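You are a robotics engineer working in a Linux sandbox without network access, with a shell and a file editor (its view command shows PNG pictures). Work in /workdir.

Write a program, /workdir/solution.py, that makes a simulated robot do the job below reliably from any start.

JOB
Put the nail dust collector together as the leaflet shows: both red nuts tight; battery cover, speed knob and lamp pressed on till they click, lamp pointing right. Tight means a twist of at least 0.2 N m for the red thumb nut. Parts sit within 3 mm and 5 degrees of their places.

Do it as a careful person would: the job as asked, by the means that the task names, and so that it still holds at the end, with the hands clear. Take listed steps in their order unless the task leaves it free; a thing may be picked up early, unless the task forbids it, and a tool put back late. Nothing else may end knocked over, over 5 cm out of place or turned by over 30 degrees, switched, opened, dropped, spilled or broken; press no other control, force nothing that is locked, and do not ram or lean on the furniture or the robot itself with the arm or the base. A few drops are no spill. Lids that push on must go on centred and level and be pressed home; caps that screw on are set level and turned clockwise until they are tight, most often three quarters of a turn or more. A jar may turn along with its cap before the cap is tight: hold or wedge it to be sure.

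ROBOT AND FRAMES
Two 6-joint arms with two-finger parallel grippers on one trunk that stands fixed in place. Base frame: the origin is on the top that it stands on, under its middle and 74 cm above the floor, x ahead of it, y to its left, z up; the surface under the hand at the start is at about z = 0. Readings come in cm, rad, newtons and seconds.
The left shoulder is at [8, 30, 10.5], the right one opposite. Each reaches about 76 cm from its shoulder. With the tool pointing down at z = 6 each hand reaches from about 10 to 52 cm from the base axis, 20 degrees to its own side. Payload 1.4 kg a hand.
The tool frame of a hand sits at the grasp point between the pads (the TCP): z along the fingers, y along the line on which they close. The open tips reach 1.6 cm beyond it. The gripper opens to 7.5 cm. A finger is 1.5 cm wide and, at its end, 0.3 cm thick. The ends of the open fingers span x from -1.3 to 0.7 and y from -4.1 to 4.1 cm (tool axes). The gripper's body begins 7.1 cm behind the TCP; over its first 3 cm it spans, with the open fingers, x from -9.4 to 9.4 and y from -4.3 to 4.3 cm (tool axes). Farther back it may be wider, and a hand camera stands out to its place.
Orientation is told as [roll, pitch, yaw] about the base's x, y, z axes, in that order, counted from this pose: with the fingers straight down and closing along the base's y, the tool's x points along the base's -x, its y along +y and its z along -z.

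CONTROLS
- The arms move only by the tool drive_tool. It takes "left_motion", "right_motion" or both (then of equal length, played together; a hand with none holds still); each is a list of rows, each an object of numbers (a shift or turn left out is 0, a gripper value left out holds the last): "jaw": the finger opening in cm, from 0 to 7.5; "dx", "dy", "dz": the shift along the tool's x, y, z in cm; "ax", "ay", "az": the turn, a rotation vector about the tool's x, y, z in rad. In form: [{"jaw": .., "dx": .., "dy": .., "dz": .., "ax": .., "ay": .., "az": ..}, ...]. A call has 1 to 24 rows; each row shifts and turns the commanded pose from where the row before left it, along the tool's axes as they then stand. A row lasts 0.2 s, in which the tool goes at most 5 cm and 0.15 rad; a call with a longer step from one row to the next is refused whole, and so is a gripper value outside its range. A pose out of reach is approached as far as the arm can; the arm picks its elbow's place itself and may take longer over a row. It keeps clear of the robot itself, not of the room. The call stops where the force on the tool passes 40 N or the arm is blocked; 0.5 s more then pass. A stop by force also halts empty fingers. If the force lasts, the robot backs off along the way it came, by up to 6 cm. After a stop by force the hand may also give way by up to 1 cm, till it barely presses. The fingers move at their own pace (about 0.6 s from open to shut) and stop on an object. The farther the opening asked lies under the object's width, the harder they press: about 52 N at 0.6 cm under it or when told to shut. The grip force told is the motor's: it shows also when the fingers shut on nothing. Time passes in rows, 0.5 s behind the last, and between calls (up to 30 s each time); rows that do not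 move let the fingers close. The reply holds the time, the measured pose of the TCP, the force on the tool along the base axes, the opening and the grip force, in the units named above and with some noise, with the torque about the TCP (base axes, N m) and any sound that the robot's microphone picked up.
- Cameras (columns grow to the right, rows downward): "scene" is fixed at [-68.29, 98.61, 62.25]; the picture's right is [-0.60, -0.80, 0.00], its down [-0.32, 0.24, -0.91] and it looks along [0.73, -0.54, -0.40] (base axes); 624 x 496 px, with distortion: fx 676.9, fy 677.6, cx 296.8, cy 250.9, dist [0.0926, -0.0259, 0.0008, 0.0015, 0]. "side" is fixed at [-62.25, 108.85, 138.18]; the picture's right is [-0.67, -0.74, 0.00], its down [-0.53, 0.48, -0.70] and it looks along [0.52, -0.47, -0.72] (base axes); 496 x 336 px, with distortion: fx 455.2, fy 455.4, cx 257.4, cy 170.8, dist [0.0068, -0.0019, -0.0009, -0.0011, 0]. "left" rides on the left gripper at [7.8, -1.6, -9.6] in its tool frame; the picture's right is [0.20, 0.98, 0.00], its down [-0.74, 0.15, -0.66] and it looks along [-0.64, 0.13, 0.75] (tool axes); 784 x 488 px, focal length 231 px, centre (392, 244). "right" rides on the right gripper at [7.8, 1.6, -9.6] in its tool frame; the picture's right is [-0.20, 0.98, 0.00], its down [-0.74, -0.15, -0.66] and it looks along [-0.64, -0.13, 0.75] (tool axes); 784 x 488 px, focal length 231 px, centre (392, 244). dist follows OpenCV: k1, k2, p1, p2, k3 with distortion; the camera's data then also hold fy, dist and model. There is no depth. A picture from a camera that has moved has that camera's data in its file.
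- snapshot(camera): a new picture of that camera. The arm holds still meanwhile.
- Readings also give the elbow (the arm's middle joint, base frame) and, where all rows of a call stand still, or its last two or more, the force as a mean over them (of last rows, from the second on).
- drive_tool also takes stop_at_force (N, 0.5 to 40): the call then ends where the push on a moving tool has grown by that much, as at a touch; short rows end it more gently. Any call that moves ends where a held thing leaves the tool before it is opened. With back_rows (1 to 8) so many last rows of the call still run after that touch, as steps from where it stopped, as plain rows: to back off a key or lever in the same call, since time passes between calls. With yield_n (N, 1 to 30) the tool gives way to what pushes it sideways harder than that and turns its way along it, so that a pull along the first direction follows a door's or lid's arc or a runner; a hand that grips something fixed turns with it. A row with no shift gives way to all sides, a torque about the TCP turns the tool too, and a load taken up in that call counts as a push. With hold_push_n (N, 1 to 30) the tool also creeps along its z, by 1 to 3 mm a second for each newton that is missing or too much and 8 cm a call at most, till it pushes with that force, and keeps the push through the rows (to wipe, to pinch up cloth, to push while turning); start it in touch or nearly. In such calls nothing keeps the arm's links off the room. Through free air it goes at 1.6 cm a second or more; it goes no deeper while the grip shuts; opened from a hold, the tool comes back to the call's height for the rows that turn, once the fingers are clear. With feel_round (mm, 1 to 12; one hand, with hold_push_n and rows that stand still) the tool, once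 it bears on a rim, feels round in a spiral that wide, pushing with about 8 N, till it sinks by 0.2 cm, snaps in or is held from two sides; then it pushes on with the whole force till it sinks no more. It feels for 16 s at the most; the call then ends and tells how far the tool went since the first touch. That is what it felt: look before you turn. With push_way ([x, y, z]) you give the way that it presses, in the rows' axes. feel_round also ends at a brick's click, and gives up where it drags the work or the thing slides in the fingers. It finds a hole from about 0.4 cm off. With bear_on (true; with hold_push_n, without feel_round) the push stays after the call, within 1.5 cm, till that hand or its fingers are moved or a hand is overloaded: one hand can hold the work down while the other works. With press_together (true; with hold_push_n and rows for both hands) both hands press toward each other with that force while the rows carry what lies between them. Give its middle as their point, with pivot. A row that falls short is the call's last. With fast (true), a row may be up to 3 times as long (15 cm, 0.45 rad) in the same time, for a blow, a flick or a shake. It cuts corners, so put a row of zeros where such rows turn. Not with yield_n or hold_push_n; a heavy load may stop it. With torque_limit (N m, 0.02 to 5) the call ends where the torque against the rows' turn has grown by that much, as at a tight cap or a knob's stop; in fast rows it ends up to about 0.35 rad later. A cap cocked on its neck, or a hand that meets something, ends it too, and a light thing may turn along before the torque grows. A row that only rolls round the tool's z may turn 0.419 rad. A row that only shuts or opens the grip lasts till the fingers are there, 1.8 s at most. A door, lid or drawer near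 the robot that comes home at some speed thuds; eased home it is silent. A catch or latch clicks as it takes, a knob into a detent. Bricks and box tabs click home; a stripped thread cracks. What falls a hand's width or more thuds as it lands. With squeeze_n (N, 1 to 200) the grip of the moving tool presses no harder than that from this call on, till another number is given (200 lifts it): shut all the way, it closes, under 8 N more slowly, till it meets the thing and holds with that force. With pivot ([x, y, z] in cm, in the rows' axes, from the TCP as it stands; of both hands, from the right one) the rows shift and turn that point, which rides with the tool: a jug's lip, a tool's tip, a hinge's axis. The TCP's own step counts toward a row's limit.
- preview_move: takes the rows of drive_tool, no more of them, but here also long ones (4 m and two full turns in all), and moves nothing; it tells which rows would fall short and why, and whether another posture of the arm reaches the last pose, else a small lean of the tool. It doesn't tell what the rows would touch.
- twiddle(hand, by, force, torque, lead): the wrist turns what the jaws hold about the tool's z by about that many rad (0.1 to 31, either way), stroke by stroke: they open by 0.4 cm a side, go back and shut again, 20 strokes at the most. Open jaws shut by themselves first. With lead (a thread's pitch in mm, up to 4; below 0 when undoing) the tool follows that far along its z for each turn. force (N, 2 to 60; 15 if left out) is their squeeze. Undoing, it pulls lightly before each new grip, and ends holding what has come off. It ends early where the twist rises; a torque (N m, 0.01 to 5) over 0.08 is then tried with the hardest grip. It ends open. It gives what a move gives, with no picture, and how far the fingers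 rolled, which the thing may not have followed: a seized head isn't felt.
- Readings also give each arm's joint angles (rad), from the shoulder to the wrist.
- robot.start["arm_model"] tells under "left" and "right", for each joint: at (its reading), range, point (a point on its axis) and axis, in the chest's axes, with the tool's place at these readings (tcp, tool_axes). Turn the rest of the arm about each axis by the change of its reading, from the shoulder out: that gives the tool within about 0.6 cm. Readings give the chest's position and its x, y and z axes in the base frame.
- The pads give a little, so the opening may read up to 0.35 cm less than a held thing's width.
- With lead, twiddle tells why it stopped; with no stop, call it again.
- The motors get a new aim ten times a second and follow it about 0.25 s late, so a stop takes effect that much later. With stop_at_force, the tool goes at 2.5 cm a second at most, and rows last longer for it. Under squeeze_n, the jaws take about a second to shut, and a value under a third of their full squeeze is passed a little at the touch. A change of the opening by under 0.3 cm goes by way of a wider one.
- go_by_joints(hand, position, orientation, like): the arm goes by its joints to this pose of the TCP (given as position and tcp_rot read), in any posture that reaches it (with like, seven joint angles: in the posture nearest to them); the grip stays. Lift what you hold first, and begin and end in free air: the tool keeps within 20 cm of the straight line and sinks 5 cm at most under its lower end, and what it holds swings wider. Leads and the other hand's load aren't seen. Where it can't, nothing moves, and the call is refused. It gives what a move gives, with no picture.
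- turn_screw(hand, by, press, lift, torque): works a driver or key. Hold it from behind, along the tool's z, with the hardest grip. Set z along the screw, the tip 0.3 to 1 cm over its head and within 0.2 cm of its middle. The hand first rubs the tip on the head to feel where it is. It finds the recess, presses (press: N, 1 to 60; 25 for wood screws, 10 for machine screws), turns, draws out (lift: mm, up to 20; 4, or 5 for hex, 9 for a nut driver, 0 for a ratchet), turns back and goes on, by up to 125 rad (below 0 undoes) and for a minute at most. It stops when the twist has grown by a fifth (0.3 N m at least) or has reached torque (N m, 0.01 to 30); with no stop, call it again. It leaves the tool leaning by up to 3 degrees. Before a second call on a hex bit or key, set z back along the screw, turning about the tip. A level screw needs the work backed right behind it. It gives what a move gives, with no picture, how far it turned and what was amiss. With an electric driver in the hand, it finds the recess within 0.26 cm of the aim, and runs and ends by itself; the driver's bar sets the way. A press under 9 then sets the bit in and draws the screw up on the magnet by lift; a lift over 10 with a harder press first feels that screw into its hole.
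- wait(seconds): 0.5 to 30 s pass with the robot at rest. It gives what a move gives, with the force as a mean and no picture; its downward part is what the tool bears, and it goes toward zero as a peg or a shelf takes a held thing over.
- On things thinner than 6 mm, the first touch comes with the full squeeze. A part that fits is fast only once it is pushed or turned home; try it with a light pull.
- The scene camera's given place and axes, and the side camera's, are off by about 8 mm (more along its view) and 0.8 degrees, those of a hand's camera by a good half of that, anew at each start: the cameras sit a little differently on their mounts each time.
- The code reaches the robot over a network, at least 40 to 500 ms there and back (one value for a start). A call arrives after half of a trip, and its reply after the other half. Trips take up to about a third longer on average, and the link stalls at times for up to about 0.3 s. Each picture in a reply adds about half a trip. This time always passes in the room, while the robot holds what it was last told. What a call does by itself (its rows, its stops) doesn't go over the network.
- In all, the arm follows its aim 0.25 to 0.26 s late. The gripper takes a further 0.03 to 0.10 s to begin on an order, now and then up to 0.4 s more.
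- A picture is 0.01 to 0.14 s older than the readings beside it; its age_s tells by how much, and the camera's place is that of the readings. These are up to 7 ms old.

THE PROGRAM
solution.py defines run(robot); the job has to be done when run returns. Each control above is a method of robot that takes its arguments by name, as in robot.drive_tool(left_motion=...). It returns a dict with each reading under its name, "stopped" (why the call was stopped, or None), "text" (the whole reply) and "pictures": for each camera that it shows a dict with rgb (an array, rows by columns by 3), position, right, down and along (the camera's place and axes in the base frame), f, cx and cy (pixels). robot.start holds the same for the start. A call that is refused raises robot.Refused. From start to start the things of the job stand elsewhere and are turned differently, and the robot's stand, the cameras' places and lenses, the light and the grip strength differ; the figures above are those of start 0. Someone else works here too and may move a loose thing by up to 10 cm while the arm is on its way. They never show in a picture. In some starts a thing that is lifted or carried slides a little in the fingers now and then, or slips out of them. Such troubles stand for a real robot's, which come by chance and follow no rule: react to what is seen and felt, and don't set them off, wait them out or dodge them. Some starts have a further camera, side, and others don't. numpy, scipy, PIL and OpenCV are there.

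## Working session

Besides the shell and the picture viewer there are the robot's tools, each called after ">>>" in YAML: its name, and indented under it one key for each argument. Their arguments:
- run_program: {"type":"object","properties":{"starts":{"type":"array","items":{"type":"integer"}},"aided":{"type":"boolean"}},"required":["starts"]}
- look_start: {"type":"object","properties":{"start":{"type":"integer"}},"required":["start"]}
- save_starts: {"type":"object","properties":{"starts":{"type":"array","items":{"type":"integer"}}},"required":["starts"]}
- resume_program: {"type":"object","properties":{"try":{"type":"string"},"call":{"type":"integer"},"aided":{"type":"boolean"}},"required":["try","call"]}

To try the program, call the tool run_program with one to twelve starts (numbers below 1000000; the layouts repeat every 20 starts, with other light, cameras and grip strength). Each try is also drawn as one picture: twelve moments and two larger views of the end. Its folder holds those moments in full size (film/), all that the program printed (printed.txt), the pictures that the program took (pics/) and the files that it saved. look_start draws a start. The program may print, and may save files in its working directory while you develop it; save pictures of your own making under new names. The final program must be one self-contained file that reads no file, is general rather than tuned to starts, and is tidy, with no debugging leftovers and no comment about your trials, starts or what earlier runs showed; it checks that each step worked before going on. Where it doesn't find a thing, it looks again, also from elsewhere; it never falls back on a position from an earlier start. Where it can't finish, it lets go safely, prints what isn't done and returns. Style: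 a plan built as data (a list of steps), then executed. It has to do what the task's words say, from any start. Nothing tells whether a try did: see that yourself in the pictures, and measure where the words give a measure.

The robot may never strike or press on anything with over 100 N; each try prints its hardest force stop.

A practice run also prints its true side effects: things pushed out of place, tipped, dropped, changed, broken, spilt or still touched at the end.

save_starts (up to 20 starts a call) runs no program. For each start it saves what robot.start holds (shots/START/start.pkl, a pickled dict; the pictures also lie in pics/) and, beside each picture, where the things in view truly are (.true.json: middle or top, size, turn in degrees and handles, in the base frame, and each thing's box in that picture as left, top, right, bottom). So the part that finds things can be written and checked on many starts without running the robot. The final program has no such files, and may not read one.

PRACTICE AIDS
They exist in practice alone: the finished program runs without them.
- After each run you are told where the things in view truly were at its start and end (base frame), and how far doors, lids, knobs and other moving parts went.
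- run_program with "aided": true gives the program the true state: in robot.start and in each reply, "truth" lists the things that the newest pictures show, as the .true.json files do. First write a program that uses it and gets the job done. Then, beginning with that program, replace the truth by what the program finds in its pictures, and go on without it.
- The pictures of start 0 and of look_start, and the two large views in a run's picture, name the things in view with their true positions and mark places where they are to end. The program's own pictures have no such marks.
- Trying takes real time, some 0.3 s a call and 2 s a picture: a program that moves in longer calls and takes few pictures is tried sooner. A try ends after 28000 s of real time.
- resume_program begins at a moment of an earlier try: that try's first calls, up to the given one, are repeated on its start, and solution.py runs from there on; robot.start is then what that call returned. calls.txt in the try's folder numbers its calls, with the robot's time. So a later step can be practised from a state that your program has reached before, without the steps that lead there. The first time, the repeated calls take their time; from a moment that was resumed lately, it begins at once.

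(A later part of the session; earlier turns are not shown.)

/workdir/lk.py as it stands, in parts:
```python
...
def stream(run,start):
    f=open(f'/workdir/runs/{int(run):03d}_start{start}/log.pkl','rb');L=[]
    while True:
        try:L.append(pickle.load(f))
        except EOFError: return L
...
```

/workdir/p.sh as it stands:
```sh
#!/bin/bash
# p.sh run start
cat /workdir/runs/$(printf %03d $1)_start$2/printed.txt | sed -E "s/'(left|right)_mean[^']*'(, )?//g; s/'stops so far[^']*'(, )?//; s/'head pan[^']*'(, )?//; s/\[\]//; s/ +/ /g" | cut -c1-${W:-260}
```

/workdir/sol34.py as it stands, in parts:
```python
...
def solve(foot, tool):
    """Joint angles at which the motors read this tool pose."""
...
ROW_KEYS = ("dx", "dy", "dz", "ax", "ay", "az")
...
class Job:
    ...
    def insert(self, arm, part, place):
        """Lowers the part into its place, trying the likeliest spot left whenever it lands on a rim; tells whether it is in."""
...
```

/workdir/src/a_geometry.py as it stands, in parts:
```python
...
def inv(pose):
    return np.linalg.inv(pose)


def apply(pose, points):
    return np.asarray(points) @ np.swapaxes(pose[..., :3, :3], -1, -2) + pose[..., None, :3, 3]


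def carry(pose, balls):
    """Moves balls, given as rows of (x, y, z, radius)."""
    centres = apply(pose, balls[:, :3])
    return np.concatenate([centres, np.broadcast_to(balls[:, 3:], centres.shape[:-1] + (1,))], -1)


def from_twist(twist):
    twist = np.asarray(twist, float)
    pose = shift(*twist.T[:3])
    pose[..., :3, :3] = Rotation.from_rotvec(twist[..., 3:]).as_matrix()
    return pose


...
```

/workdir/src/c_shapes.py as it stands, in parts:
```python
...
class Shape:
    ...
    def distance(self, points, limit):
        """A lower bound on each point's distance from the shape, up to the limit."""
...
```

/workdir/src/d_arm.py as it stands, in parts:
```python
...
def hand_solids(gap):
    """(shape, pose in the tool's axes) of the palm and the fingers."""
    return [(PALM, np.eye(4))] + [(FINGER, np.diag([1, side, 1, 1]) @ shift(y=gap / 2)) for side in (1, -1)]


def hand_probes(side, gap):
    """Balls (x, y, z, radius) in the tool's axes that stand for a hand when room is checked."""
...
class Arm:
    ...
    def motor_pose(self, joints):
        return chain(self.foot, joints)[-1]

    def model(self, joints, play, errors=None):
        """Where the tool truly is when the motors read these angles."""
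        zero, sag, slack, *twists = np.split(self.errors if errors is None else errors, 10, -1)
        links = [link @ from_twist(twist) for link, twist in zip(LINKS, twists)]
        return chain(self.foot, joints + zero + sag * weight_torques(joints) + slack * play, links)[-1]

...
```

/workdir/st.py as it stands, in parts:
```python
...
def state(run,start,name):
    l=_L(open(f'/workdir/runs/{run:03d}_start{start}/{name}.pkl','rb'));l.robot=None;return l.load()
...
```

```bash
cd /workdir && W=300 bash p.sh 35 108 | awk '/STATE s9/{f=1} /STATE s11/{f=0} f' | grep -v " ins " | awk '{n=$1; sub(/#/,"",n)} !(n+0>548 && n+0<568) && !(n+0>582)' | cut -c1-230 | head -60; python - <<'EOF'
import sys;sys.path.insert(0,'/workdir')
from lk import *
S=stream(35,108)
print([ (i,[ (t['centre'],t['tilt']) for t in o[2].get('truth') or [] if 'brush' in t['name']]) for i,o in enumerate(S) if 520<i<580 and o[0]=='snapshot'])
EOF
```

```text
STATE s9 call 521
 > battery cover PICK right 0 0 4.42 T[ 54.51 10.54] z-8.54 yaw-39 tilt0
 #522 t846.5 l [ 18.86 49.75 24.01] F [1.4, -0.5, 0.3] [-0.01, 0.02, 0.02] g 4.56 0.0 
 #523 t850.0 r [ 40.18 -22.72 12.91] F [-1.5, -1.0, 0.5] [0.02, -0.02, 0.08] g 4.49 0.0 
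 #524 t851.0 r [ 40.19 -22.71 12.81] F [1.7, -0.6, 1.0] [0.01, 0.03, -0.01] g 6.19 0.1 
 look #525 nudge [ 0.00 -0.05 0.03 0.08 0.05 0.03] cover 0.97/0.98/324| rest 0.96/0.86/567| knob 0.87/0.98/131| lamp 0.93/0.84/143
 #526 t853.4 r [ 40.28 -21.22 4.93] F [0.6, -0.5, 0.9] [0.0, 0.05, 0.04] g 6.19 0.2 
 look #527 nudge [ 0.01 -0.03 -0.01 0.07 0.06 -0.05] cover 0.97/0.98/416| rest 0.96/0.83/588| knob 0.88/0.80/247
 #528 t855.2 r [ 40.34 -21.13 2.68] F [0.4, 0.0, 1.1] [-0.03, 0.02, -0.03] g 6.19 0.1 
 look #529 nudge [ 0.02 -0.01 -0.04 0.02 0.08 -0.02] cover 0.98/0.93/516| rest 0.93/0.83/626| knob 0.90/0.86/254
 #530 t856.6 r [ 40.05 -21.16 2.33] F [0.3, 0.0, 0.8] [-0.02, 0.0, 0.0] g 6.19 0.0 
 #531 t857.4 r [ 39.99 -21.21 2.20] F [-0.1, 0.1, 1.0] [-0.01, 0.01, 0.01] g 6.19 0.0 
 #532 t858.9 r [ 40.01 -21.25 2.19] F [-0.9, 0.1, 0.0] [-0.03, -0.01, -0.02] g 4.35 54.7 {'squeeze_n': 200} 
 #533 t860.4 r [ 39.94 -21.17 3.88] F [0.6, -0.3, -0.9] [0.03, -0.02, 0.03] g 4.35 53.8 
 look #534 nudge [ 0.03 -0.01 -0.00 0.06 0.02 -0.04] cover 0.94/0.87/371[-0.01 -0.02 -0.03 -0.30 0.16 -0.33]| rest 0.94/0.79/712| knob 0.91/0.89/305
 > battery cover RELAY inf 4.314663591333096 T[ 54.41 10.45] z-6.94 yaw-39 tilt1
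 #535 t867.9 r [15.95 -8.31 3.85] F [-0.1, 0.0, 0.4] [-0.03, -0.01, -0.03] g 4.35 54.1 
 look #536 nudge [ 0.00 -0.01 0.02 0.01 0.01 -0.05] housing 0.75/0.50/8| cover 0.96/0.77/371[-0.01 -0.01 -0.02 0.23 -0.01 0.11]| rest 0.91/0.73/527| knob 0.78/0.58/98
 #537 t870.4 r [15.75 -8.44 2.36] F [0.7, 0.6, 0.7] [-0.03, 0.02, 0.01] g 4.35 54.4 
 #538 t871.2 r [15.73 -8.43 2.37] F [-0.3, 0.6, -0.3] [0.0, 0.01, 0.03] g 4.35 54.1 
 #539 t872.2 r [15.73 -8.43 2.37] F [0.4, -1.4, -1.5] [0.03, 0.02, 0.04] g 5.36 0.1 
 #540 t873.6 r [15.75 -8.47 4.53] F [0.5, -0.3, -1.2] [0.02, -0.04, 0.03] g 5.36 0.0 
 look #541 nudge [ 0.01 -0.02 0.02 0.01 -0.05 -0.08] housing 0.73/0.50/10| cover 0.98/0.94/420[ 0.08 -0.05 -0.00 0.00 0.00 -0.24]| rest 0.93/0.72/535| knob 0.76/0.66/55
 > battery cover PICK left 0 0 4.42 T[ 40.14 -12.91] z-8.54 yaw56 tilt0
 #542 t879.6 r [ 18.79 -49.61 24.17] F [0.4, 0.7, -0.3] [0.01, 0.05, -0.05] g 5.36 0.1 
 #543 t885.1 l [20.31 -9.35 14.79] F [0.5, -2.2, 1.0] [0.04, -0.02, 0.06] g 4.56 0.0 
 #544 t886.1 l [ 17.88 -10.35 14.16] F [-1.2, 6.8, -4.4] [-0.04, 0.01, 0.0] g 4.56 0.1 
 #545 t887.1 l [ 17.87 -10.37 14.03] F [0.3, -2.2, 1.0] [0.0, 0.0, 0.0] g 6.26 0.1 
 look #546 nudge [-0.00 0.01 0.01 0.04 -0.00 -0.04] cover 0.98/0.98/327| lamp 0.82/0.87/210
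 #547 t889.9 l [15.62 -8.29 4.58] F [-1.4, 4.7, -0.4] [0.01, -0.02, 0.0] g 6.26 0.0 
 look #548 nudge [-0.12 -0.05 -0.03 -0.07 0.01 0.38] cover 0.98/0.98/399| lamp 0.64/0.78/205
 look #550 nudge [-0.07 -0.06 0.00 0.07 0.04 0.24] cover 0.97/0.96/430| lamp 0.66/0.78/199
 look #556 nudge [-0.04 -0.01 -0.01 -0.03 0.03 0.15] cover 0.94/0.91/345[-0.04 -0.02 -0.01 0.12 0.36 -0.00]| lamp 0.69/0.78/200
 look #558 nudge [ 0.04 -0.02 -0.06 -0.00 0.18 0.11] housing 0.97/0.69/1182| grille 0.86/0.47/449| cover 0.87/0.78/345[ 0.02 -0.05 0.08 -0.66 -0.10 -0.01]| battery 0.89/0.88/177[ 0.14 -0.02 -0.01 0.02 0.04 -0.07]| brush 0.75/0.84/
 look #560 nudge [-0.01 0.01 0.02 0.10 0.15 0.02] housing 0.93/0.63/1606| grille 0.85/0.34/918| cover 0.91/0.70/344[-0.02 0.03 -0.04 -0.26 -0.21 0.05]| brush 0.71/0.75/93| rest 0.81/0.38/133
 #568 t914.9 l [ 25.89 32.25 10.52] F [2.3, 1.9, 0.5] [-0.31, 0.5, 0.07] g 4.35 54.1 ['heard: snap']
 look #569 nudge [-0.03 -0.00 0.04 0.07 0.24 0.06] housing 0.95/0.53/1647| grille 0.85/0.33/919| cover 0.93/0.63/294[ 0.02 0.04 -0.04 0.18 -0.12 -0.12]| brush 0.84/0.65/85| rest 0.87/0.35/42
 #570 t916.3 l [ 25.86 32.16 10.53] F [-1.5, 2.8, -0.7] [-0.29, 0.16, -0.03] g 4.35 54.0 
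 #571 t917.3 l [ 25.87 32.18 10.53] F [-1.9, 0.2, -0.5] [0.03, -0.03, -0.04] g 5.36 0.0 
 #572 t918.8 l [ 25.81 32.20 12.56] F [-1.0, 0.0, -1.1] [0.01, 0.01, -0.04] g 5.36 0.1 
 look #573 nudge [-0.07 0.05 0.05 0.10 0.09 -0.11] housing 0.95/0.57/1625| grille 0.84/0.37/931| cover 0.94/0.84/354[ 0.07 0.09 -0.03 0.51 -0.35 -0.31]| brush 0.77/0.67/88| rest 0.89/0.33/103
 > battery cover JUDGE [ 0.06 0.09 -0.03 0.51 -0.35 -0.32] 0.02 True T[-0.16 -0.07] z-0.04 yaw-180 tilt0
=== STEP 10 press on speed knob cpu 111
STATE s10 call 573
 > speed knob PICK right 7 0 2.6 T[ 12.98 17.81] z-8.59 yaw-18 tilt0
 #574 t923.2 l [ 18.76 49.69 24.12] F [2.5, 1.8, 4.1] [-0.08, 0.03, -0.07] g 5.36 0.0 
 #575 t927.6 r [46.81 -7.03 12.73] F [8.5, 3.6, 3.2] [0.0, 0.08, -0.04] g 5.36 0.1 
 #576 t928.6 r [46.82 -7.05 12.81] F [-2.8, -1.9, -0.7] [0.0, -0.03, 0.0] g 4.35 0.0 
 look #577 nudge [ 0.00 -0.02 -0.09 -0.20 0.19 -0.02] housing 0.85/0.91/569| brush 0.86/0.64/229| rest 0.88/0.43/533| knob 0.86/0.91/220
 #578 t931.9 r [43.38 -6.96 4.48] F [5.3, 3.1, 2.0] [0.01, 0.04, 0.01] g 4.35 0.1 
 look #579 nudge [ 0.08 0.03 -0.05 -0.20 0.09 -0.03] housing 0.92/0.67/473| brush 0.06/0.00/48| rest 0.87/0.40/354| knob 0.84/0.94/184
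 #580 t933.8 r [43.42 -6.83 2.58] F [0.7, 1.0, 0.5] [0.01, 0.0, -0.02] g 4.35 0.0 
 look #581 nudge [ 0.06 0.02 -0.07 -0.12 0.08 -0.12] housing 0.93/0.50/424| brush 0.24/0.00/113| rest 0.85/0.46/351| knob 0.79/0.65/199
 #582 t935.0 r [43.47 -6.86 2.29] F [2.7, 1.7, 2.0] [-0.04, 0.03, 0.03] g 4.35 0.0 
 look #585 nudge [ 0.08 0.01 -0.05 -0.14 0.05 -0.07] housing 0.93/0.60/454| rest 0.87/0.45/416| knob 0.79/0.33/128[-0.06 -0.04 -0.03 -0.17 0.49 -0.03]
 look #587 nudge [-0.05 -0.01 0.02 -0.03 0.19 0.07] housing 0.95/0.76/1611| grille 0.92/0.67/587| cover 0.93/0.57/238[-0.03 0.03 0.03 -0.01 0.01 -0.08]| brush 0.02/0.00/200| rest 0.93/0.21/504| knob 0.71/0.23/122[ 0.08 0.03 -0.02 
 look #589 nudge [ 0.01 0.02 0.02 0.05 0.00 -0.03] housing 0.93/0.92/1176| grille 0.96/0.67/258| cover 0.93/0.14/121| brush 0.16/0.00/205| rest 0.96/0.60/356| knob 0.90/0.51/117[-0.04 0.00 -0.02 0.01 -0.10 0.05]
 look #594 nudge [-0.01 0.00 -0.08 -0.09 -0.04 0.03] housing 0.89/0.89/1117| grille 0.98/0.51/198| cover 0.99/0.09/39| brush 0.19/0.00/224| rest 0.97/0.75/304| knob 0.97/0.45/90[ 0.01 -0.00 0.12 0.17 0.17 -0.04]
 look #598 nudge [ 0.00 0.01 0.03 0.03 0.00 0.00] housing 0.93/0.85/1217| grille 0.93/0.57/368| cover 0.88/0.18/60| brush 0.15/0.00/204| rest 0.98/0.51/356| knob 0.94/0.74/148
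 > speed knob JUDGE [ 0.02 0.01 -0.01 0.02 -0.02 0.00] -0.01 True T[ 0.21 0.06] z0.01 yaw15 tilt0
[(521, [([47.7, -1.4, 3.4], 0)]), (525, [([47.7, -1.4, 3.4], 0)]), (527, [([47.7, -1.4, 3.4], 0)]), (529, [([47.7, -1.4, 3.4], 0)]), (534, [([47.7, -1.4, 3.4], 0)]), (536, [([47.7, -1.4, 3.4], 0)]), (541, [([47.7, -1.4, 3.4], 0)]), (546, [([47.7, -1.4, 3.4], 0)]), (548, [([47.7, -1.4, 3.4], 0)]), (550, [([47.7, -1.4, 3.4], 0)]), (556, [([47.7, -1.4, 3.4], 0)]), (558, [([47.7, -1.4, 3.4], 0)]), (560, [([47.7, -1.4, 3.4], 0)]), (569, [([47.7, -1.4, 3.4], 0)]), (573, [([47.7, -1.4, 3.4], 0)]), (577, [([47.7, -1.4, 3.4], 0)]), (579, [([40.4, -2.7, 1.6], 84)])]
```

```bash
cd /workdir && cat src/i_planner.py src/h_parts.py; cat dev.py | head -40; cat st.py | head -30
```

```text
# ---------------------------------------------------------------- planning

CRUISE = 14
DETOUR = 3
SMALL = 2.5  # A leaning hand's camera tells the distance of a part under this radius poorly.
LEVERS = np.array([40, 30, 25, 10, 15, 12])


def raised(pose, height):
    return shift(z=height) @ pose


class Planner:
    """Chooses grips, places and routes that the arms can reach without touching anything."""

    def __init__(self, scene):
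        self.scene = scene
        self.footholds = [arm.foot[Y, 3] for arm in scene.arms]

    def room_at(self, points, but=(), limit=3):
        """Distance from each point to the mast and the known things, up to the limit."""
        flat = points.reshape(-1, 3)
        gaps = MAST.distance(flat, limit)
        for thing in self.scene.known(but):
            gaps = np.minimum(gaps, thing.shape.distance(apply(inv(thing.pose), flat), limit))
        return gaps.reshape(points.shape[:-1])

    def room(self, arm, joints, gap, but=(), loads=()):
        """For each posture, the least distance from the arm and its loads to anything else, the other arm being parked."""
        other, probes = self.scene.other(arm), hand_probes(SIDES[arm.hand], gap)
        outlines = [np.pad(apply(load.local, load.shape.outline), ((0, 0), (0, 1))) for load in loads]
        hand = carry(arm.model(joints, 0), np.vstack([probes, *outlines]))
        gaps = [ball_gap(hand, arm.balls(joints, (0, 1))) + 0.8, self.robots_room(arm, joints, probes)]
        for balls in (hand, arm.balls(joints, (1, 2, 3, 5))):
            free = np.minimum(self.room_at(balls[..., :3], [*but, *loads], balls[..., 3].max() + 3), balls[..., Z])
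            gaps += [(np.minimum(free, WALL - balls[..., X]) - balls[..., 3]).min(-1),
                     ball_gap(balls, other.balls(other.parked, LINK_BALLS))]
        return np.min(gaps, 0)

    def robots_room(self, arm, joints, probes):
        """The room left till the robot halts the arm to keep it off itself, or till it is where it was halted before."""
        other, hand = self.scene.other(arm), carry(arm.motor_pose(joints), probes)
        whole = np.concatenate([hand, arm.balls(joints, (2, 3, 5), True)], -2)
        return np.min([ball_gap(hand, FEET), ball_gap(hand, arm.balls(joints, (0, 1), True)),
                       ball_gap(whole, other.balls(other.parked, LINK_BALLS, True)) - 2.2,
                       norm((joints[:, None] - arm.blocked) * LEVERS).min(-1, initial=np.inf) - 3], 0)

    def route(self, arm, goal):
        """Postures from the arm's aim to the goal, raised and drawn in as needed, and a pace for each."""
        loads = self.scene.carried(arm)
        ends = np.array([arm.aim, goal])
        if arm.leeway(goal) < 0:
            raise Trouble("a pose is out of the %s arm's reach" % arm.hand)
        least = np.minimum(self.room(arm, ends, arm.gap, loads=loads) - 0.15, 0.25)

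        def room(joints):
            gaps = np.full(joints.shape[:-1], -np.inf)
            possible = arm.leeway(joints) > min(0.01, arm.leeway(ends).min() - 1e-3)
            if possible.any():
                gaps[possible] = np.concatenate([self.room(arm, some, arm.gap, loads=loads)
                                                 for some in batches(joints[possible])])
            return gaps

        def needed(joints):
            return (least + 0.16 * abs(joints[:, None] - ends) @ LEVERS).min(1, initial=1.3)

        line = between(*ends, 2.5)
        for ups, backs in ((12, 1), (14, 6)):
            grid = withdrawn(line[:, None, None], 1.8 * np.arange(ups)[:, None], 3.0 * np.arange(backs), arm.top_pitch)
            gaps = room(grid)
            tolls = 0.3 * np.maximum(CRUISE - arm.motor_pose(grid)[..., Z, 3], 0) + np.maximum(3 - gaps, 0)
            cells = cheapest_way(gaps > needed(line)[:, None, None], tolls)
            if cells is not None:
                return grid[cells], np.clip(gaps[cells] / 3, 0.35, 1)
        way = random_way(ends, lambda joints: room(joints) > needed(joints))
        return way, np.full(len(way), 0.4)

    def crowding(self, arm, part, way, opening):
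        """How tight it is for the hand on the way between two poses; infinite if it would touch."""
        ends = arm.joints_for(raised(way, np.array([0.3, 0])))
        if arm.leeway(ends).min() < 0.015:
            return np.inf
        room = self.room(arm, np.linspace(*ends, 3), opening, [part]).min()
        return 0.3 / max(room - 0.15, 0.05) + 30 * max(0.2 - room, 0) if room > -0.15 else np.inf

    def best_way(self, arm, part, ways, opening, tolls=0, bound=np.inf):
        """The least cost under the bound among these pairs of tool poses, and which pair has it."""
        strains, best = strain(arm, ways) + tolls, (np.inf, 0)
        for k in np.argsort(strains, None):
            if strains.flat[k] + 0.2 >= min(best[0], bound):
                break
            index = np.unravel_index(k, strains.shape)
            best = min(best, (strains[index] + self.crowding(arm, part, ways[index], opening), k))
        return best[0], np.unravel_index(best[1], strains.shape)

    def placing(self, arm, part, poses, grip):
        """The cost of putting the part at the best of these poses with this grip, and that pose."""
        ways = grip.ways(arm, poses)
        tolls = strain(arm, raised(ways[:, :1], part.travel + HOVER)) / 2 + grip.toll
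        if part.shape.radius < SMALL:
            tolls += 25 * max(grip.tilt - 0.22, 0)
        cost, index = self.best_way(arm, part, ways, grip.opening(NARROW), tolls)
        return cost, poses[index]

    def mountings(self, part, seat):
        """(cost, arm, grip) for each way to put the part on its seat, best first."""
        return sorted(((self.placing(arm, part, seat @ part.twins, grip)[0], arm, grip)
                       for arm in self.scene.arms for grip in part.grips), key=lambda option: option[0])

    def picking(self, part, pose, options):
        """The best of these (toll, arm, grip) for a part at this pose: cost, arm, the grip as it then lies, and roll."""
        best = np.inf, None, None, 0
        rolls = ROLLS[:1] if isinstance(part.carrier, Thing) else ROLLS
        for toll, arm, grip in options:
            ways, tolls = grip.ways(arm, pose @ part.twins[:, None], rolls), toll + grip.toll + 12 * abs(rolls)
            cost, (t, r) = self.best_way(arm, part, ways, grip.opening(WIDE), tolls, best[0])
            if cost < best[0]:
                best = cost, arm, replace(grip, pose=part.twins[t] @ grip.pose), rolls[r]
        return best

    def resting_place(self, arm, part, mountings):
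        """A free place for the held part, from where it can be taken with a grip that suits its seat.

        The table is trusted only as far to either side as things have stood on it.
        """
        poses = shift(*lattice(np.arange(16, 50, 3.0), np.arange(-42, 43, 3.0)).T)[:, None] @ turn(Z, np.arange(12) * np.pi / 6)
        outlines = apply(poses, part.shape.outline)
        borne = (outlines[..., Y] > min(self.footholds)) & (outlines[..., Y] < max(self.footholds))
        room = (self.room_at(outlines, [part], 7) * borne).min(-1)
        costs = strain(arm, part.grip.ways(arm, poses)) + np.where(room > 1.5, 6 / np.maximum(room, 1), np.inf)
        poses, costs = poses[costs < np.inf], costs[costs < np.inf]
        onward = [toll + strain(other, grip.ways(other, poses[:, None] @ part.twins[::len(part.twins) // 6 + 1])).min(1)
                  for toll, other, grip in mountings[:5]]
        best = np.inf, None
        for k in np.argsort(costs + np.min(onward, 0).clip(0, 20))[:30]:
            cost = costs[k] + self.placing(arm, part, poses[[k]], part.grip)[0]
            cost += min(self.picking(part, poses[k], mountings[:5])[0], 20)
            if cost < best[0]:
                best = cost, poses[k]
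        if best[1] is None:
            raise Trouble("there is no place to put the %s down" % part.name)
        return best[1]

    def stroke(self, arm, part, axis):
        """The longest run of angles, in clockwise order, through which the hand can swing round a part on this axis."""
        grip = part.grips[0]
        x, y, _ = apply(inv(axis), arm.foot[None, :3, 3])[0]
        angles = np.arctan2(-y, -x) - np.arange(-23, 24) * 6 * DEG
        joints = [arm.joints_for(raised(tools, 0.3)) for tools in np.swapaxes(grip.ways(arm, axis @ turn(Z, angles)), 0, 1)]
        free = arm.leeway(np.array(joints)).min(0) > 0.04
        if free.any():
            free[free] = self.room(arm, joints[0][free], grip.opening(NARROW), self.scene.carried(part.carrier)) > 0.6
        return angles[free & (np.cumsum(~free) == np.bincount(np.cumsum(~free), free).argmax())]


def strain(arm, ways):
    """How awkward these runs of tool poses are for the joints; infinite if out of reach."""
    joints = arm.rough_joints_for(ways)
    spare = arm.leeway(joints).min(-1) - 0.02
    extremes = (2 * stretch(joints) + 40 * np.maximum(joints[..., 3] - arm.top_pitch(joints), 0)).max(-1)
    return np.where(spare > 0.01, 0.06 / np.maximum(spare, 0.01) + 0.1 * abs(joints[..., 0, 5]) + extremes, np.inf)


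def ball_gap(some, others):
    """Least distance between two sets of balls."""
    a, b = some[..., :3], others[..., :3]
    squares = (a * a).sum(-1)[..., None] + (b * b).sum(-1)[..., None, :] - 2 * a @ np.swapaxes(b, -1, -2)
    return (np.sqrt(abs(squares)) - some[..., 3:] - others[..., None, :, 3]).min((-1, -2))


def batches(items, size=300):
    return np.array_split(items, len(items) // size + 1)


def between(start, end, step):
    return np.linspace(start, end, int(abs(end - start) @ LEVERS / step) + 2)


def random_way(ends, free):
    """Postures from one end to the other, found by growing trees of free moves from both till they meet."""
    random, trees = np.random.default_rng(), [[[end]] for end in ends]
    for first in [0, 1] * 400:
        target = ends[first] + random.normal(size=6) * 20 ** random.random() / LEVERS
        for tree in trees[first], trees[1 - first]:
            branch = min(tree, key=lambda way: norm((way[-1] - target) * LEVERS))
            line = between(branch[-1], target, 0.8)[1:]
            reached = np.logical_and.accumulate(free(line))
            tree.append([*branch, *line[reached]])
            target = tree[-1][-1]
        if reached.all():
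            return np.array(trees[0][-1] + trees[1][-1][::-1])
    raise Trouble("there is no free way for the arm")


def cheapest_way(free, tolls):
    """Free cells on the cheapest way along a grid's first axis, where each step ahead pays a toll; None if blocked."""
    cells = np.argwhere(free)
    if not (free[0, 0, 0] and free[-1, 0, 0]):
        return None
    a, b = KDTree(cells).query_pairs(1.5, output_type="ndarray").T
    costs = norm(cells[a] - cells[b]) + (cells[a, 0] != cells[b, 0]) * np.maximum(tolls[free][a], tolls[free][b])
    _, previous = dijkstra(csr_matrix((costs, (a, b)), (len(cells),) * 2), False, 0, True)
    way = [np.searchsorted(cells[:, 0], len(free) - 1)]
    while way[-1] > 0:
        way.append(previous[way[-1]])
    return tuple(cells[way[::-1]].T) if way[-1] == 0 else None




# ---------------------------------------------------------------- the parts

TILTS = np.array([0, 7, 14, 21, 28, 34, 39, -8, -16, -24, -32, -39]) * DEG
ROLLS = np.array([0, 6, -6, 11, -11, 16, -16, 21, -21]) * DEG
HOVER = 1.2
WIDE, NARROW = 1.8, 0.9


@dataclass
class Grip:
    """The tool's pose on a part, the shift by which the hand comes and goes, and the widths that it grips and passes."""
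    pose: np.ndarray
    standoff: np.ndarray
    width: float
    girth: float

    @property
    def tilt(self):
        return np.arccos(min(-self.pose[Z, Z], 1))

    @property
    def toll(self):
        return 2 * self.tilt + 1 / (MAX_JAW - self.width)

    def opening(self, spare):
        return min(self.girth + spare, MAX_JAW)

    def rolled(self, rolls):
        """The tool's pose on the part with the hand leaning sideways."""
        return shift(z=0.35 * self.width * np.sin(np.abs(rolls))) @ self.pose @ shift(z=1) @ turn(X, rolls) @ shift(z=-1)

    def ways(self, arm, poses, rolls=0.0):
        """Pairs of tool poses, on the part and at the standoff, for a part at these poses."""
        return np.stack([poses @ self.rolled(rolls), arm.eased(poses @ self.standoff @ self.rolled(rolls))], -3)


def grips_on(shape, width, height, degrees=(0,), back=0):
    """The grips with the tips at this height, closing at these angles from y, that keep the hand off the shape.

    Gripping `back` from the middle brings the near end of a long part into the camera's view.
    """
    def clearance(poses, gap):
        return min(solid.distance(apply(inv(poses @ at), above).reshape(-1, 3), 1).min(initial=1)
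                   for solid, at in hand_solids(gap))

    grips, above = [], shape.points[shape.points[:, Z] > height + 4]
    for tilt, way in lattice(TILTS, np.radians(degrees)):
        pose = turn(Z, way) @ shift(-back, 0, height + 0.63 * abs(np.sin(tilt))) @ turn(Y, -tilt) @ DOWN @ shift(0.15, 0, -TIP)
        if PALM.distance(apply(inv(pose), shape.points), 1).min() < 0.4:
            continue
        ahead, up = 0, shape.points[:, Z].max() - height + HOVER
        if len(above):
            ahead, up = (-3.3, 5) if np.cos(way) > 0.6 else (3.3, 2.5)
        for girth in width + np.arange(4):
            grip = Grip(pose, shift(ahead * np.cos(way), ahead * np.sin(way), up), width, girth)
            way_out = np.linspace(pose, grip.standoff @ pose, 6)
            if clearance(pose, width) > 0.12 and clearance(way_out, grip.opening(NARROW)) > 0.75:
                grips.append(grip)
                break
    return grips


class Part(Thing):
    """A loose part: how it may be gripped and where it goes in the housing.

    It looks the same after a turn by `period`. It starts to engage `travel` above its seat,
    and it is in once it has sunk below `home`.
    """

    def __init__(self, name, shape, period, seat, travel, home, *holds):
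        super().__init__(name, shape, period)
        self.seat, self.travel, self.home = shift(*seat), travel, home
        self.twins = turn(Z, np.arange(0, 2 * np.pi - 1e-6, period))
        self.grips = [grip for hold in holds for grip in grips_on(shape, *hold)]
        self.grip, self.seated = None, False


def make_parts():
    half, whole, ear_top = np.pi, 2 * np.pi, FLOOR + 2.4
    return [
        Part("filter", filter_shape(), half, (*WELL, LEDGE), DECK - LEDGE, 0.55, (1.0, 1.45), (4.86, 1.45, [90])),
        Part("grille", grille_shape(), half, (*WELL, REBATE), DECK - REBATE, 0.26, (0.86, 0.65), (3.9, 0.65, [90])),
        Part("fan", fan_shape(), half, (*WELL, FLOOR), STUD_TOP - FLOOR - 2.03, 0.28, (3.58, 2.7, range(0, 180, 15))),
        Part("battery cover", cover_shape(), half, (*BAY, DECK), 1.3, 0.6, (4.42, 0.55, [90])),
        Part("battery", battery_shape(), half, (*BAY, BAY_FLOOR), DECK - BAY_FLOOR, 0.45, (3.6, 1.3, [90]), (6.92, 1.3)),
        Part("brush", brush_shape(), ROUND, (*BRUSH_HOLE, BAY_FLOOR), DECK - BAY_FLOOR, 0.45, (3.58, 4.2)),
        Part("wrist rest", rest_shape(), half, (0, REST_PINS[0][1], DECK), 0.81, 0.35, (4.74, 0.8, [0], 3)),
        Part("speed knob", knob_shape(), ROUND, (*SHAFT, DECK + 0.05), 1.0, 0.6, (2.6, 0.5)),
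        Part("first nut", nut_shape(), ROUND, (*STUDS[0], ear_top), STUD_TOP - ear_top, 0.88, (2.52, 0.5)),
        Part("second nut", nut_shape(), ROUND, (*STUDS[1], ear_top), STUD_TOP - ear_top, 0.88, (2.52, 0.5)),
        Part("lamp", lamp_shape(), whole, (*LAMP_PIN, DECK + 0.05), 1.0, 0.6, (2.22, 2.15, range(0, 360, 15))),
    ]
import glob,pickle,time,sys,os,json
os.environ.setdefault('OPENBLAS_NUM_THREADS','1')
_src=''.join(open(f).read() for f in sorted(glob.glob('/workdir/src/*.py')))
open('/workdir/_all.py','w').write(_src)
from _all import *
import _all as A
from mont import mont
np.set_printoptions(precision=2,suppress=True,linewidth=190,floatmode='fixed',sign=' ')
def loadlog(run,start): return pickle.load(open(f'/workdir/runs/{run:03d}_start{start}/log.pkl','rb'))
KEY={'housing':'housing','unit':'fan','filter':'filter','grille':'grille','pack':'battery','brush':'brush','rest':'rest','nut':'nut','cover':'cover','knob':'knob','lamp':'lamp','leaflet':'leaflet'}
def truths(items):
    out={}
    for t in items:
        k=KEY.get(t['name'].split()[-1])
        if k: out[(k,tuple(t['centre']))]=shift(*t['centre'][:2],t['foot_top_z'][0])@turn(Z,t['yaw']*DEG)@shift(-1.65*(k=='lamp'))
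    return [(k[0],v) for k,v in out.items()]
def draw(view,items,k=1,hide=True,gamma=.8):
    im=cv2.resize((255*(view.rgb[:,:,::-1]/255.)**gamma).astype(np.uint8),None,fx=k,fy=k,interpolation=cv2.INTER_CUBIC)
    for n,(sh,P) in enumerate(items):
        T=inv(view.camera)@P;i=sh.facing(inv(T)[:3,3]);p=apply(T,sh.points[i])
        if hide and len(p): p=p[~view.hides(p,items[:n]+items[n+1:])]
        for u in view.project(p): cv2.circle(im,(int((u[0]+.5)*k),int((u[1]+.5)*k)),int(k>2),(0,255,0),-1)
    return im[::-1,::-1].copy()
import glob,pickle,sys,os
_src=''.join(open(f).read() for f in sorted(glob.glob('/workdir/src/*.py')))+open('/workdir/dev_rec.py').read()
open('/workdir/_st.py','w').write(_src)
exec(compile(_src,'/workdir/_st.py','exec'))
def state(run,start,name):
    l=_L(open(f'/workdir/runs/{run:03d}_start{start}/{name}.pkl','rb'));l.robot=None;return l.load()
def stream(run,s):
    f=open(f'/workdir/runs/{run:03d}_start{s}/log.pkl','rb');L=[]
    while True:
        try:L.append(pickle.load(f))
        except EOFError: return L
```

```bash
cd /workdir && python lk.py 35 108 577,579,581,587 1
```

```text
(no output)
```

View /workdir/v/a.png

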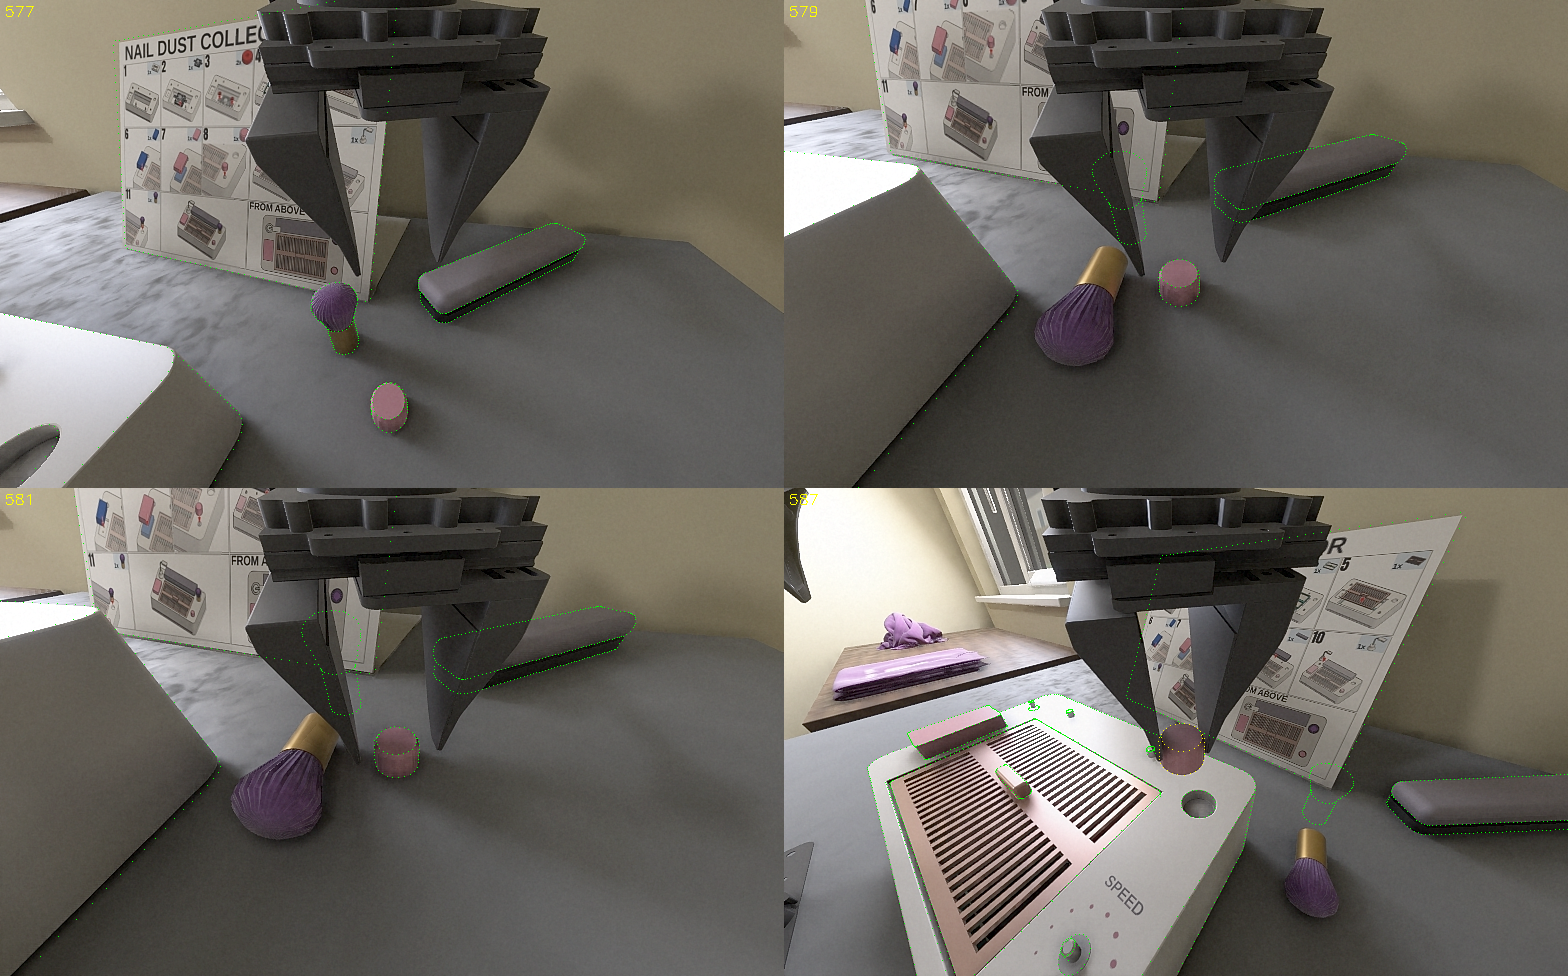

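```bash
cd /workdir && sed -n 1,125p src/c_shapes.py; cat > t52.py <<'EOF'
exec(open('st.py').read())
job=state(35,108,'s10');S=stream(35,108);arm=[a for a in job.arms if a.hand=='right'][0]
T=arm.motor_pose(arm.aim)
br=job.parts['brush']
for n in (575,576,578):
    for r in S[n][1]['right_motion']:
        T=T@from_twist(np.array([r.get(k,0) for k in ROW_KEYS]))
        if n==578:
            j=solve(arm.foot,T);P=arm.model(j,0)
            pr=carry(P,hand_probes(-1,4.35))
            d1=(br.shape.distance(apply(inv(br.pose),pr[:,:3]),5)-pr[:,3]).min()
            d2=min(s.distance(apply(inv(P@at)@br.pose,br.shape.points),5).min() for s,at in hand_solids(4.35))
            print(P[:3,3],round(d1,2),round(d2,2))
EOF
python t52.py
```

```text
# ---------------------------------------------------------------- shapes

def ring(half_x, half_y, radius, z, at=(0, 0)):
    """Outline of a level rectangle with rounded corners."""
    arc = np.linspace(0, np.pi / 2, 7) if radius else np.zeros(1)
    if radius >= max(half_x, half_y):
        arc = arc[:-1]
    return np.vstack([
        np.c_[at[0] + sx * (half_x - radius) + radius * np.cos(arc + k * np.pi / 2),
              at[1] + sy * (half_y - radius) + radius * np.sin(arc + k * np.pi / 2), np.full(len(arc), z)]
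        for k, (sx, sy) in enumerate(((1, 1), (-1, 1), (-1, -1), (1, -1)))])


def box(half_x, half_y, bottom, top, radius=0.0, at=(0, 0)):
    return np.array([ring(half_x, half_y, radius, z, at) for z in (bottom, top)])


def cushion(half_x, half_y, bottom, top, radius, bevel, at=(0, 0)):
    """A box with all its edges rounded off."""
    arc = np.linspace(0, np.pi / 2, 5)
    insets, drops = bevel * (1 - np.cos(arc)), bevel * (1 - np.sin(arc))
    return np.array([ring(half_x - i, half_y - i, max(radius - i, 0.02), z, at)
                     for i, z in zip(np.r_[insets[::-1], insets], np.r_[bottom + drops[::-1], top - drops])])


def lathe(*profile, at=(0, 0)):
    return np.array([ring(radius, radius, radius, z, at) for radius, z in profile])


class Shape:
    """Edges to look for, coloured spots, and convex solids that hide things and must not be hit."""

    def __init__(self, step=0.3):
        self.step = step
        self.edges = np.zeros((0, 14))
        self.solids = []
        self.radius = 0
        self.colour, self.spots = None, np.zeros((0, 3))

    points = property(lambda self: self.edges[:, 0:3])
    outline = property(lambda self: self.points[::len(self.edges) // 70 + 1])
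    tangents = property(lambda self: self.edges[:, 3:6])
    sharp = property(lambda self: self.edges[:, 12] > 0)
    weights = property(lambda self: self.edges[:, 13])

    def line(self, start, end, weight=1.0, faces=None):
        """Adds an edge between two faces, given by their normals."""
        start, way = np.array(start, float), np.subtract(end, start)
        count = max(1, int(norm(way) / self.step + 0.5))
        faces = np.array([[0, 0, 1], [0, 0, -1]] if faces is None else faces)
        rest = np.r_[unit(way), faces.ravel(), faces[0] @ faces[1] < 0.75, weight * norm(way) / count]
        points = start + np.outer((np.arange(count) + 0.5) / count, way)
        if weight:
            self.edges = np.vstack([self.edges, np.c_[points, np.tile(rest, (count, 1))]])
        return self

    def loop(self, points, weight=1.0):
        for start, end in zip(points, np.roll(points, -1, 0)):
            self.line(start, end, weight)
        return self

    def solid(self, points):
        points = np.reshape(points, (-1, 3))
        planes = ConvexHull(points).equations
        planes = planes[np.unique(planes.round(3), axis=0, return_index=True)[1]]
        middle = (points.max(0) + points.min(0)) / 2
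        self.solids.append((planes, middle, norm(points - middle).max()))
        self.radius = max(self.radius, norm(points).max())
        return self

    def body(self, rings, weight=1.0, foot=0.5, head=1.0, solid=True):
        """Adds a stack of rings with all its edges; the end rings count `foot` and `head` times as much."""
        beside = np.roll(rings, -1, 1)
        up = unit(np.cross(rings[0], beside[0]).sum(0)) * np.ones_like(rings[0])
        faces = np.array([-up, *unit(np.cross(beside[1:] - rings[:-1], rings[1:] - beside[:-1])), up])
        for k, m in np.ndindex(rings.shape[:2]):
            self.line(rings[k, m], beside[k, m], weight * {0: foot, len(rings) - 1: head}.get(k, 1), faces[[k, k + 1], m])
            if k:
                self.line(rings[k - 1, m], rings[k, m], weight, faces[k, [m - 1, m]])
        return self.solid(rings) if solid else self

    def paint(self, colour, xs, ys, z):
        self.colour, self.spots = colour, np.vstack([self.spots, lattice(xs, ys, [z])])
        return self

    def hides(self, eye, points, margin=-0.03):
        hidden = np.zeros(len(points), bool)
        rays = eye - points
        for planes, middle, radius in self.solids:
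            near = np.flatnonzero(ray_gap(eye, points, middle[None])[:, 0] < radius + margin)
            outside = points[near] @ planes[:, :3].T + planes[:, 3] - margin
            rate = rays[near] @ planes[:, :3].T + 1e-12
            entry = np.where(rate < 0, -outside / rate, 0).max(1, initial=0)
            hidden[near] |= entry < np.where(rate > 0, -outside / rate, 1).min(1, initial=1)
        return hidden

    def distance(self, points, limit):
        """A lower bound on each point's distance from the shape, up to the limit."""
        gaps = np.full(len(points), float(limit))
        close = np.flatnonzero(norm(points) < self.radius + limit)
        for planes, middle, radius in self.solids:
            near = close[norm(points[close] - middle) < radius + gaps[close]]
            gaps[near] = np.minimum(gaps[near], (points[near] @ planes[:, :3].T + planes[:, 3]).max(1))
        return gaps

    def facing(self, eye):
        """Indices of the creases and outlines that show from this place."""
        first, second = (((eye - self.points) * self.edges[:, i:i + 3]).sum(1) > 0 for i in (6, 9))
        index = np.flatnonzero(np.where(self.sharp, first | second, first ^ second))
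        return index[~self.hides(eye, self.points[index])]


def ray_gap(eye, points, centres):
    """How closely each line of sight passes each centre."""
    rays, offsets = points - eye, centres - eye
    along = unit(rays) @ offsets.T
    reached = np.clip(along, 0, norm(rays)[:, None])
    return np.sqrt(np.maximum((offsets ** 2).sum(1) - 2 * along * reached + reached ** 2, 0))


DECK = 8.54
WELL = (0, -2.475)
STUDS = ((-5.94, -2.475), (5.94, -2.475))
BAY = (-13.65, -2.475)
SHAFT = (13.65, -5.44)
[47.66 -6.20 12.96] 2.9 4.81
[47.32 -6.00 12.29] 2.9 4.25
[49.23 -4.54 12.99] 2.9 3.96
[47.48 -5.33 12.03] 2.9 3.87
[47.64 -4.86 12.19] 2.9 3.9
[45.72 -5.78 11.39] 2.9 3.7
[44.06 -6.60  9.95] 2.9 3.69
[43.12 -7.03  8.01] 2.9 3.71
[43.13 -7.05  5.65] 2.55 2.56
[43.13 -7.06  4.80] 2.12 2.13
[43.12 -7.07  4.46] 1.96 1.97
```

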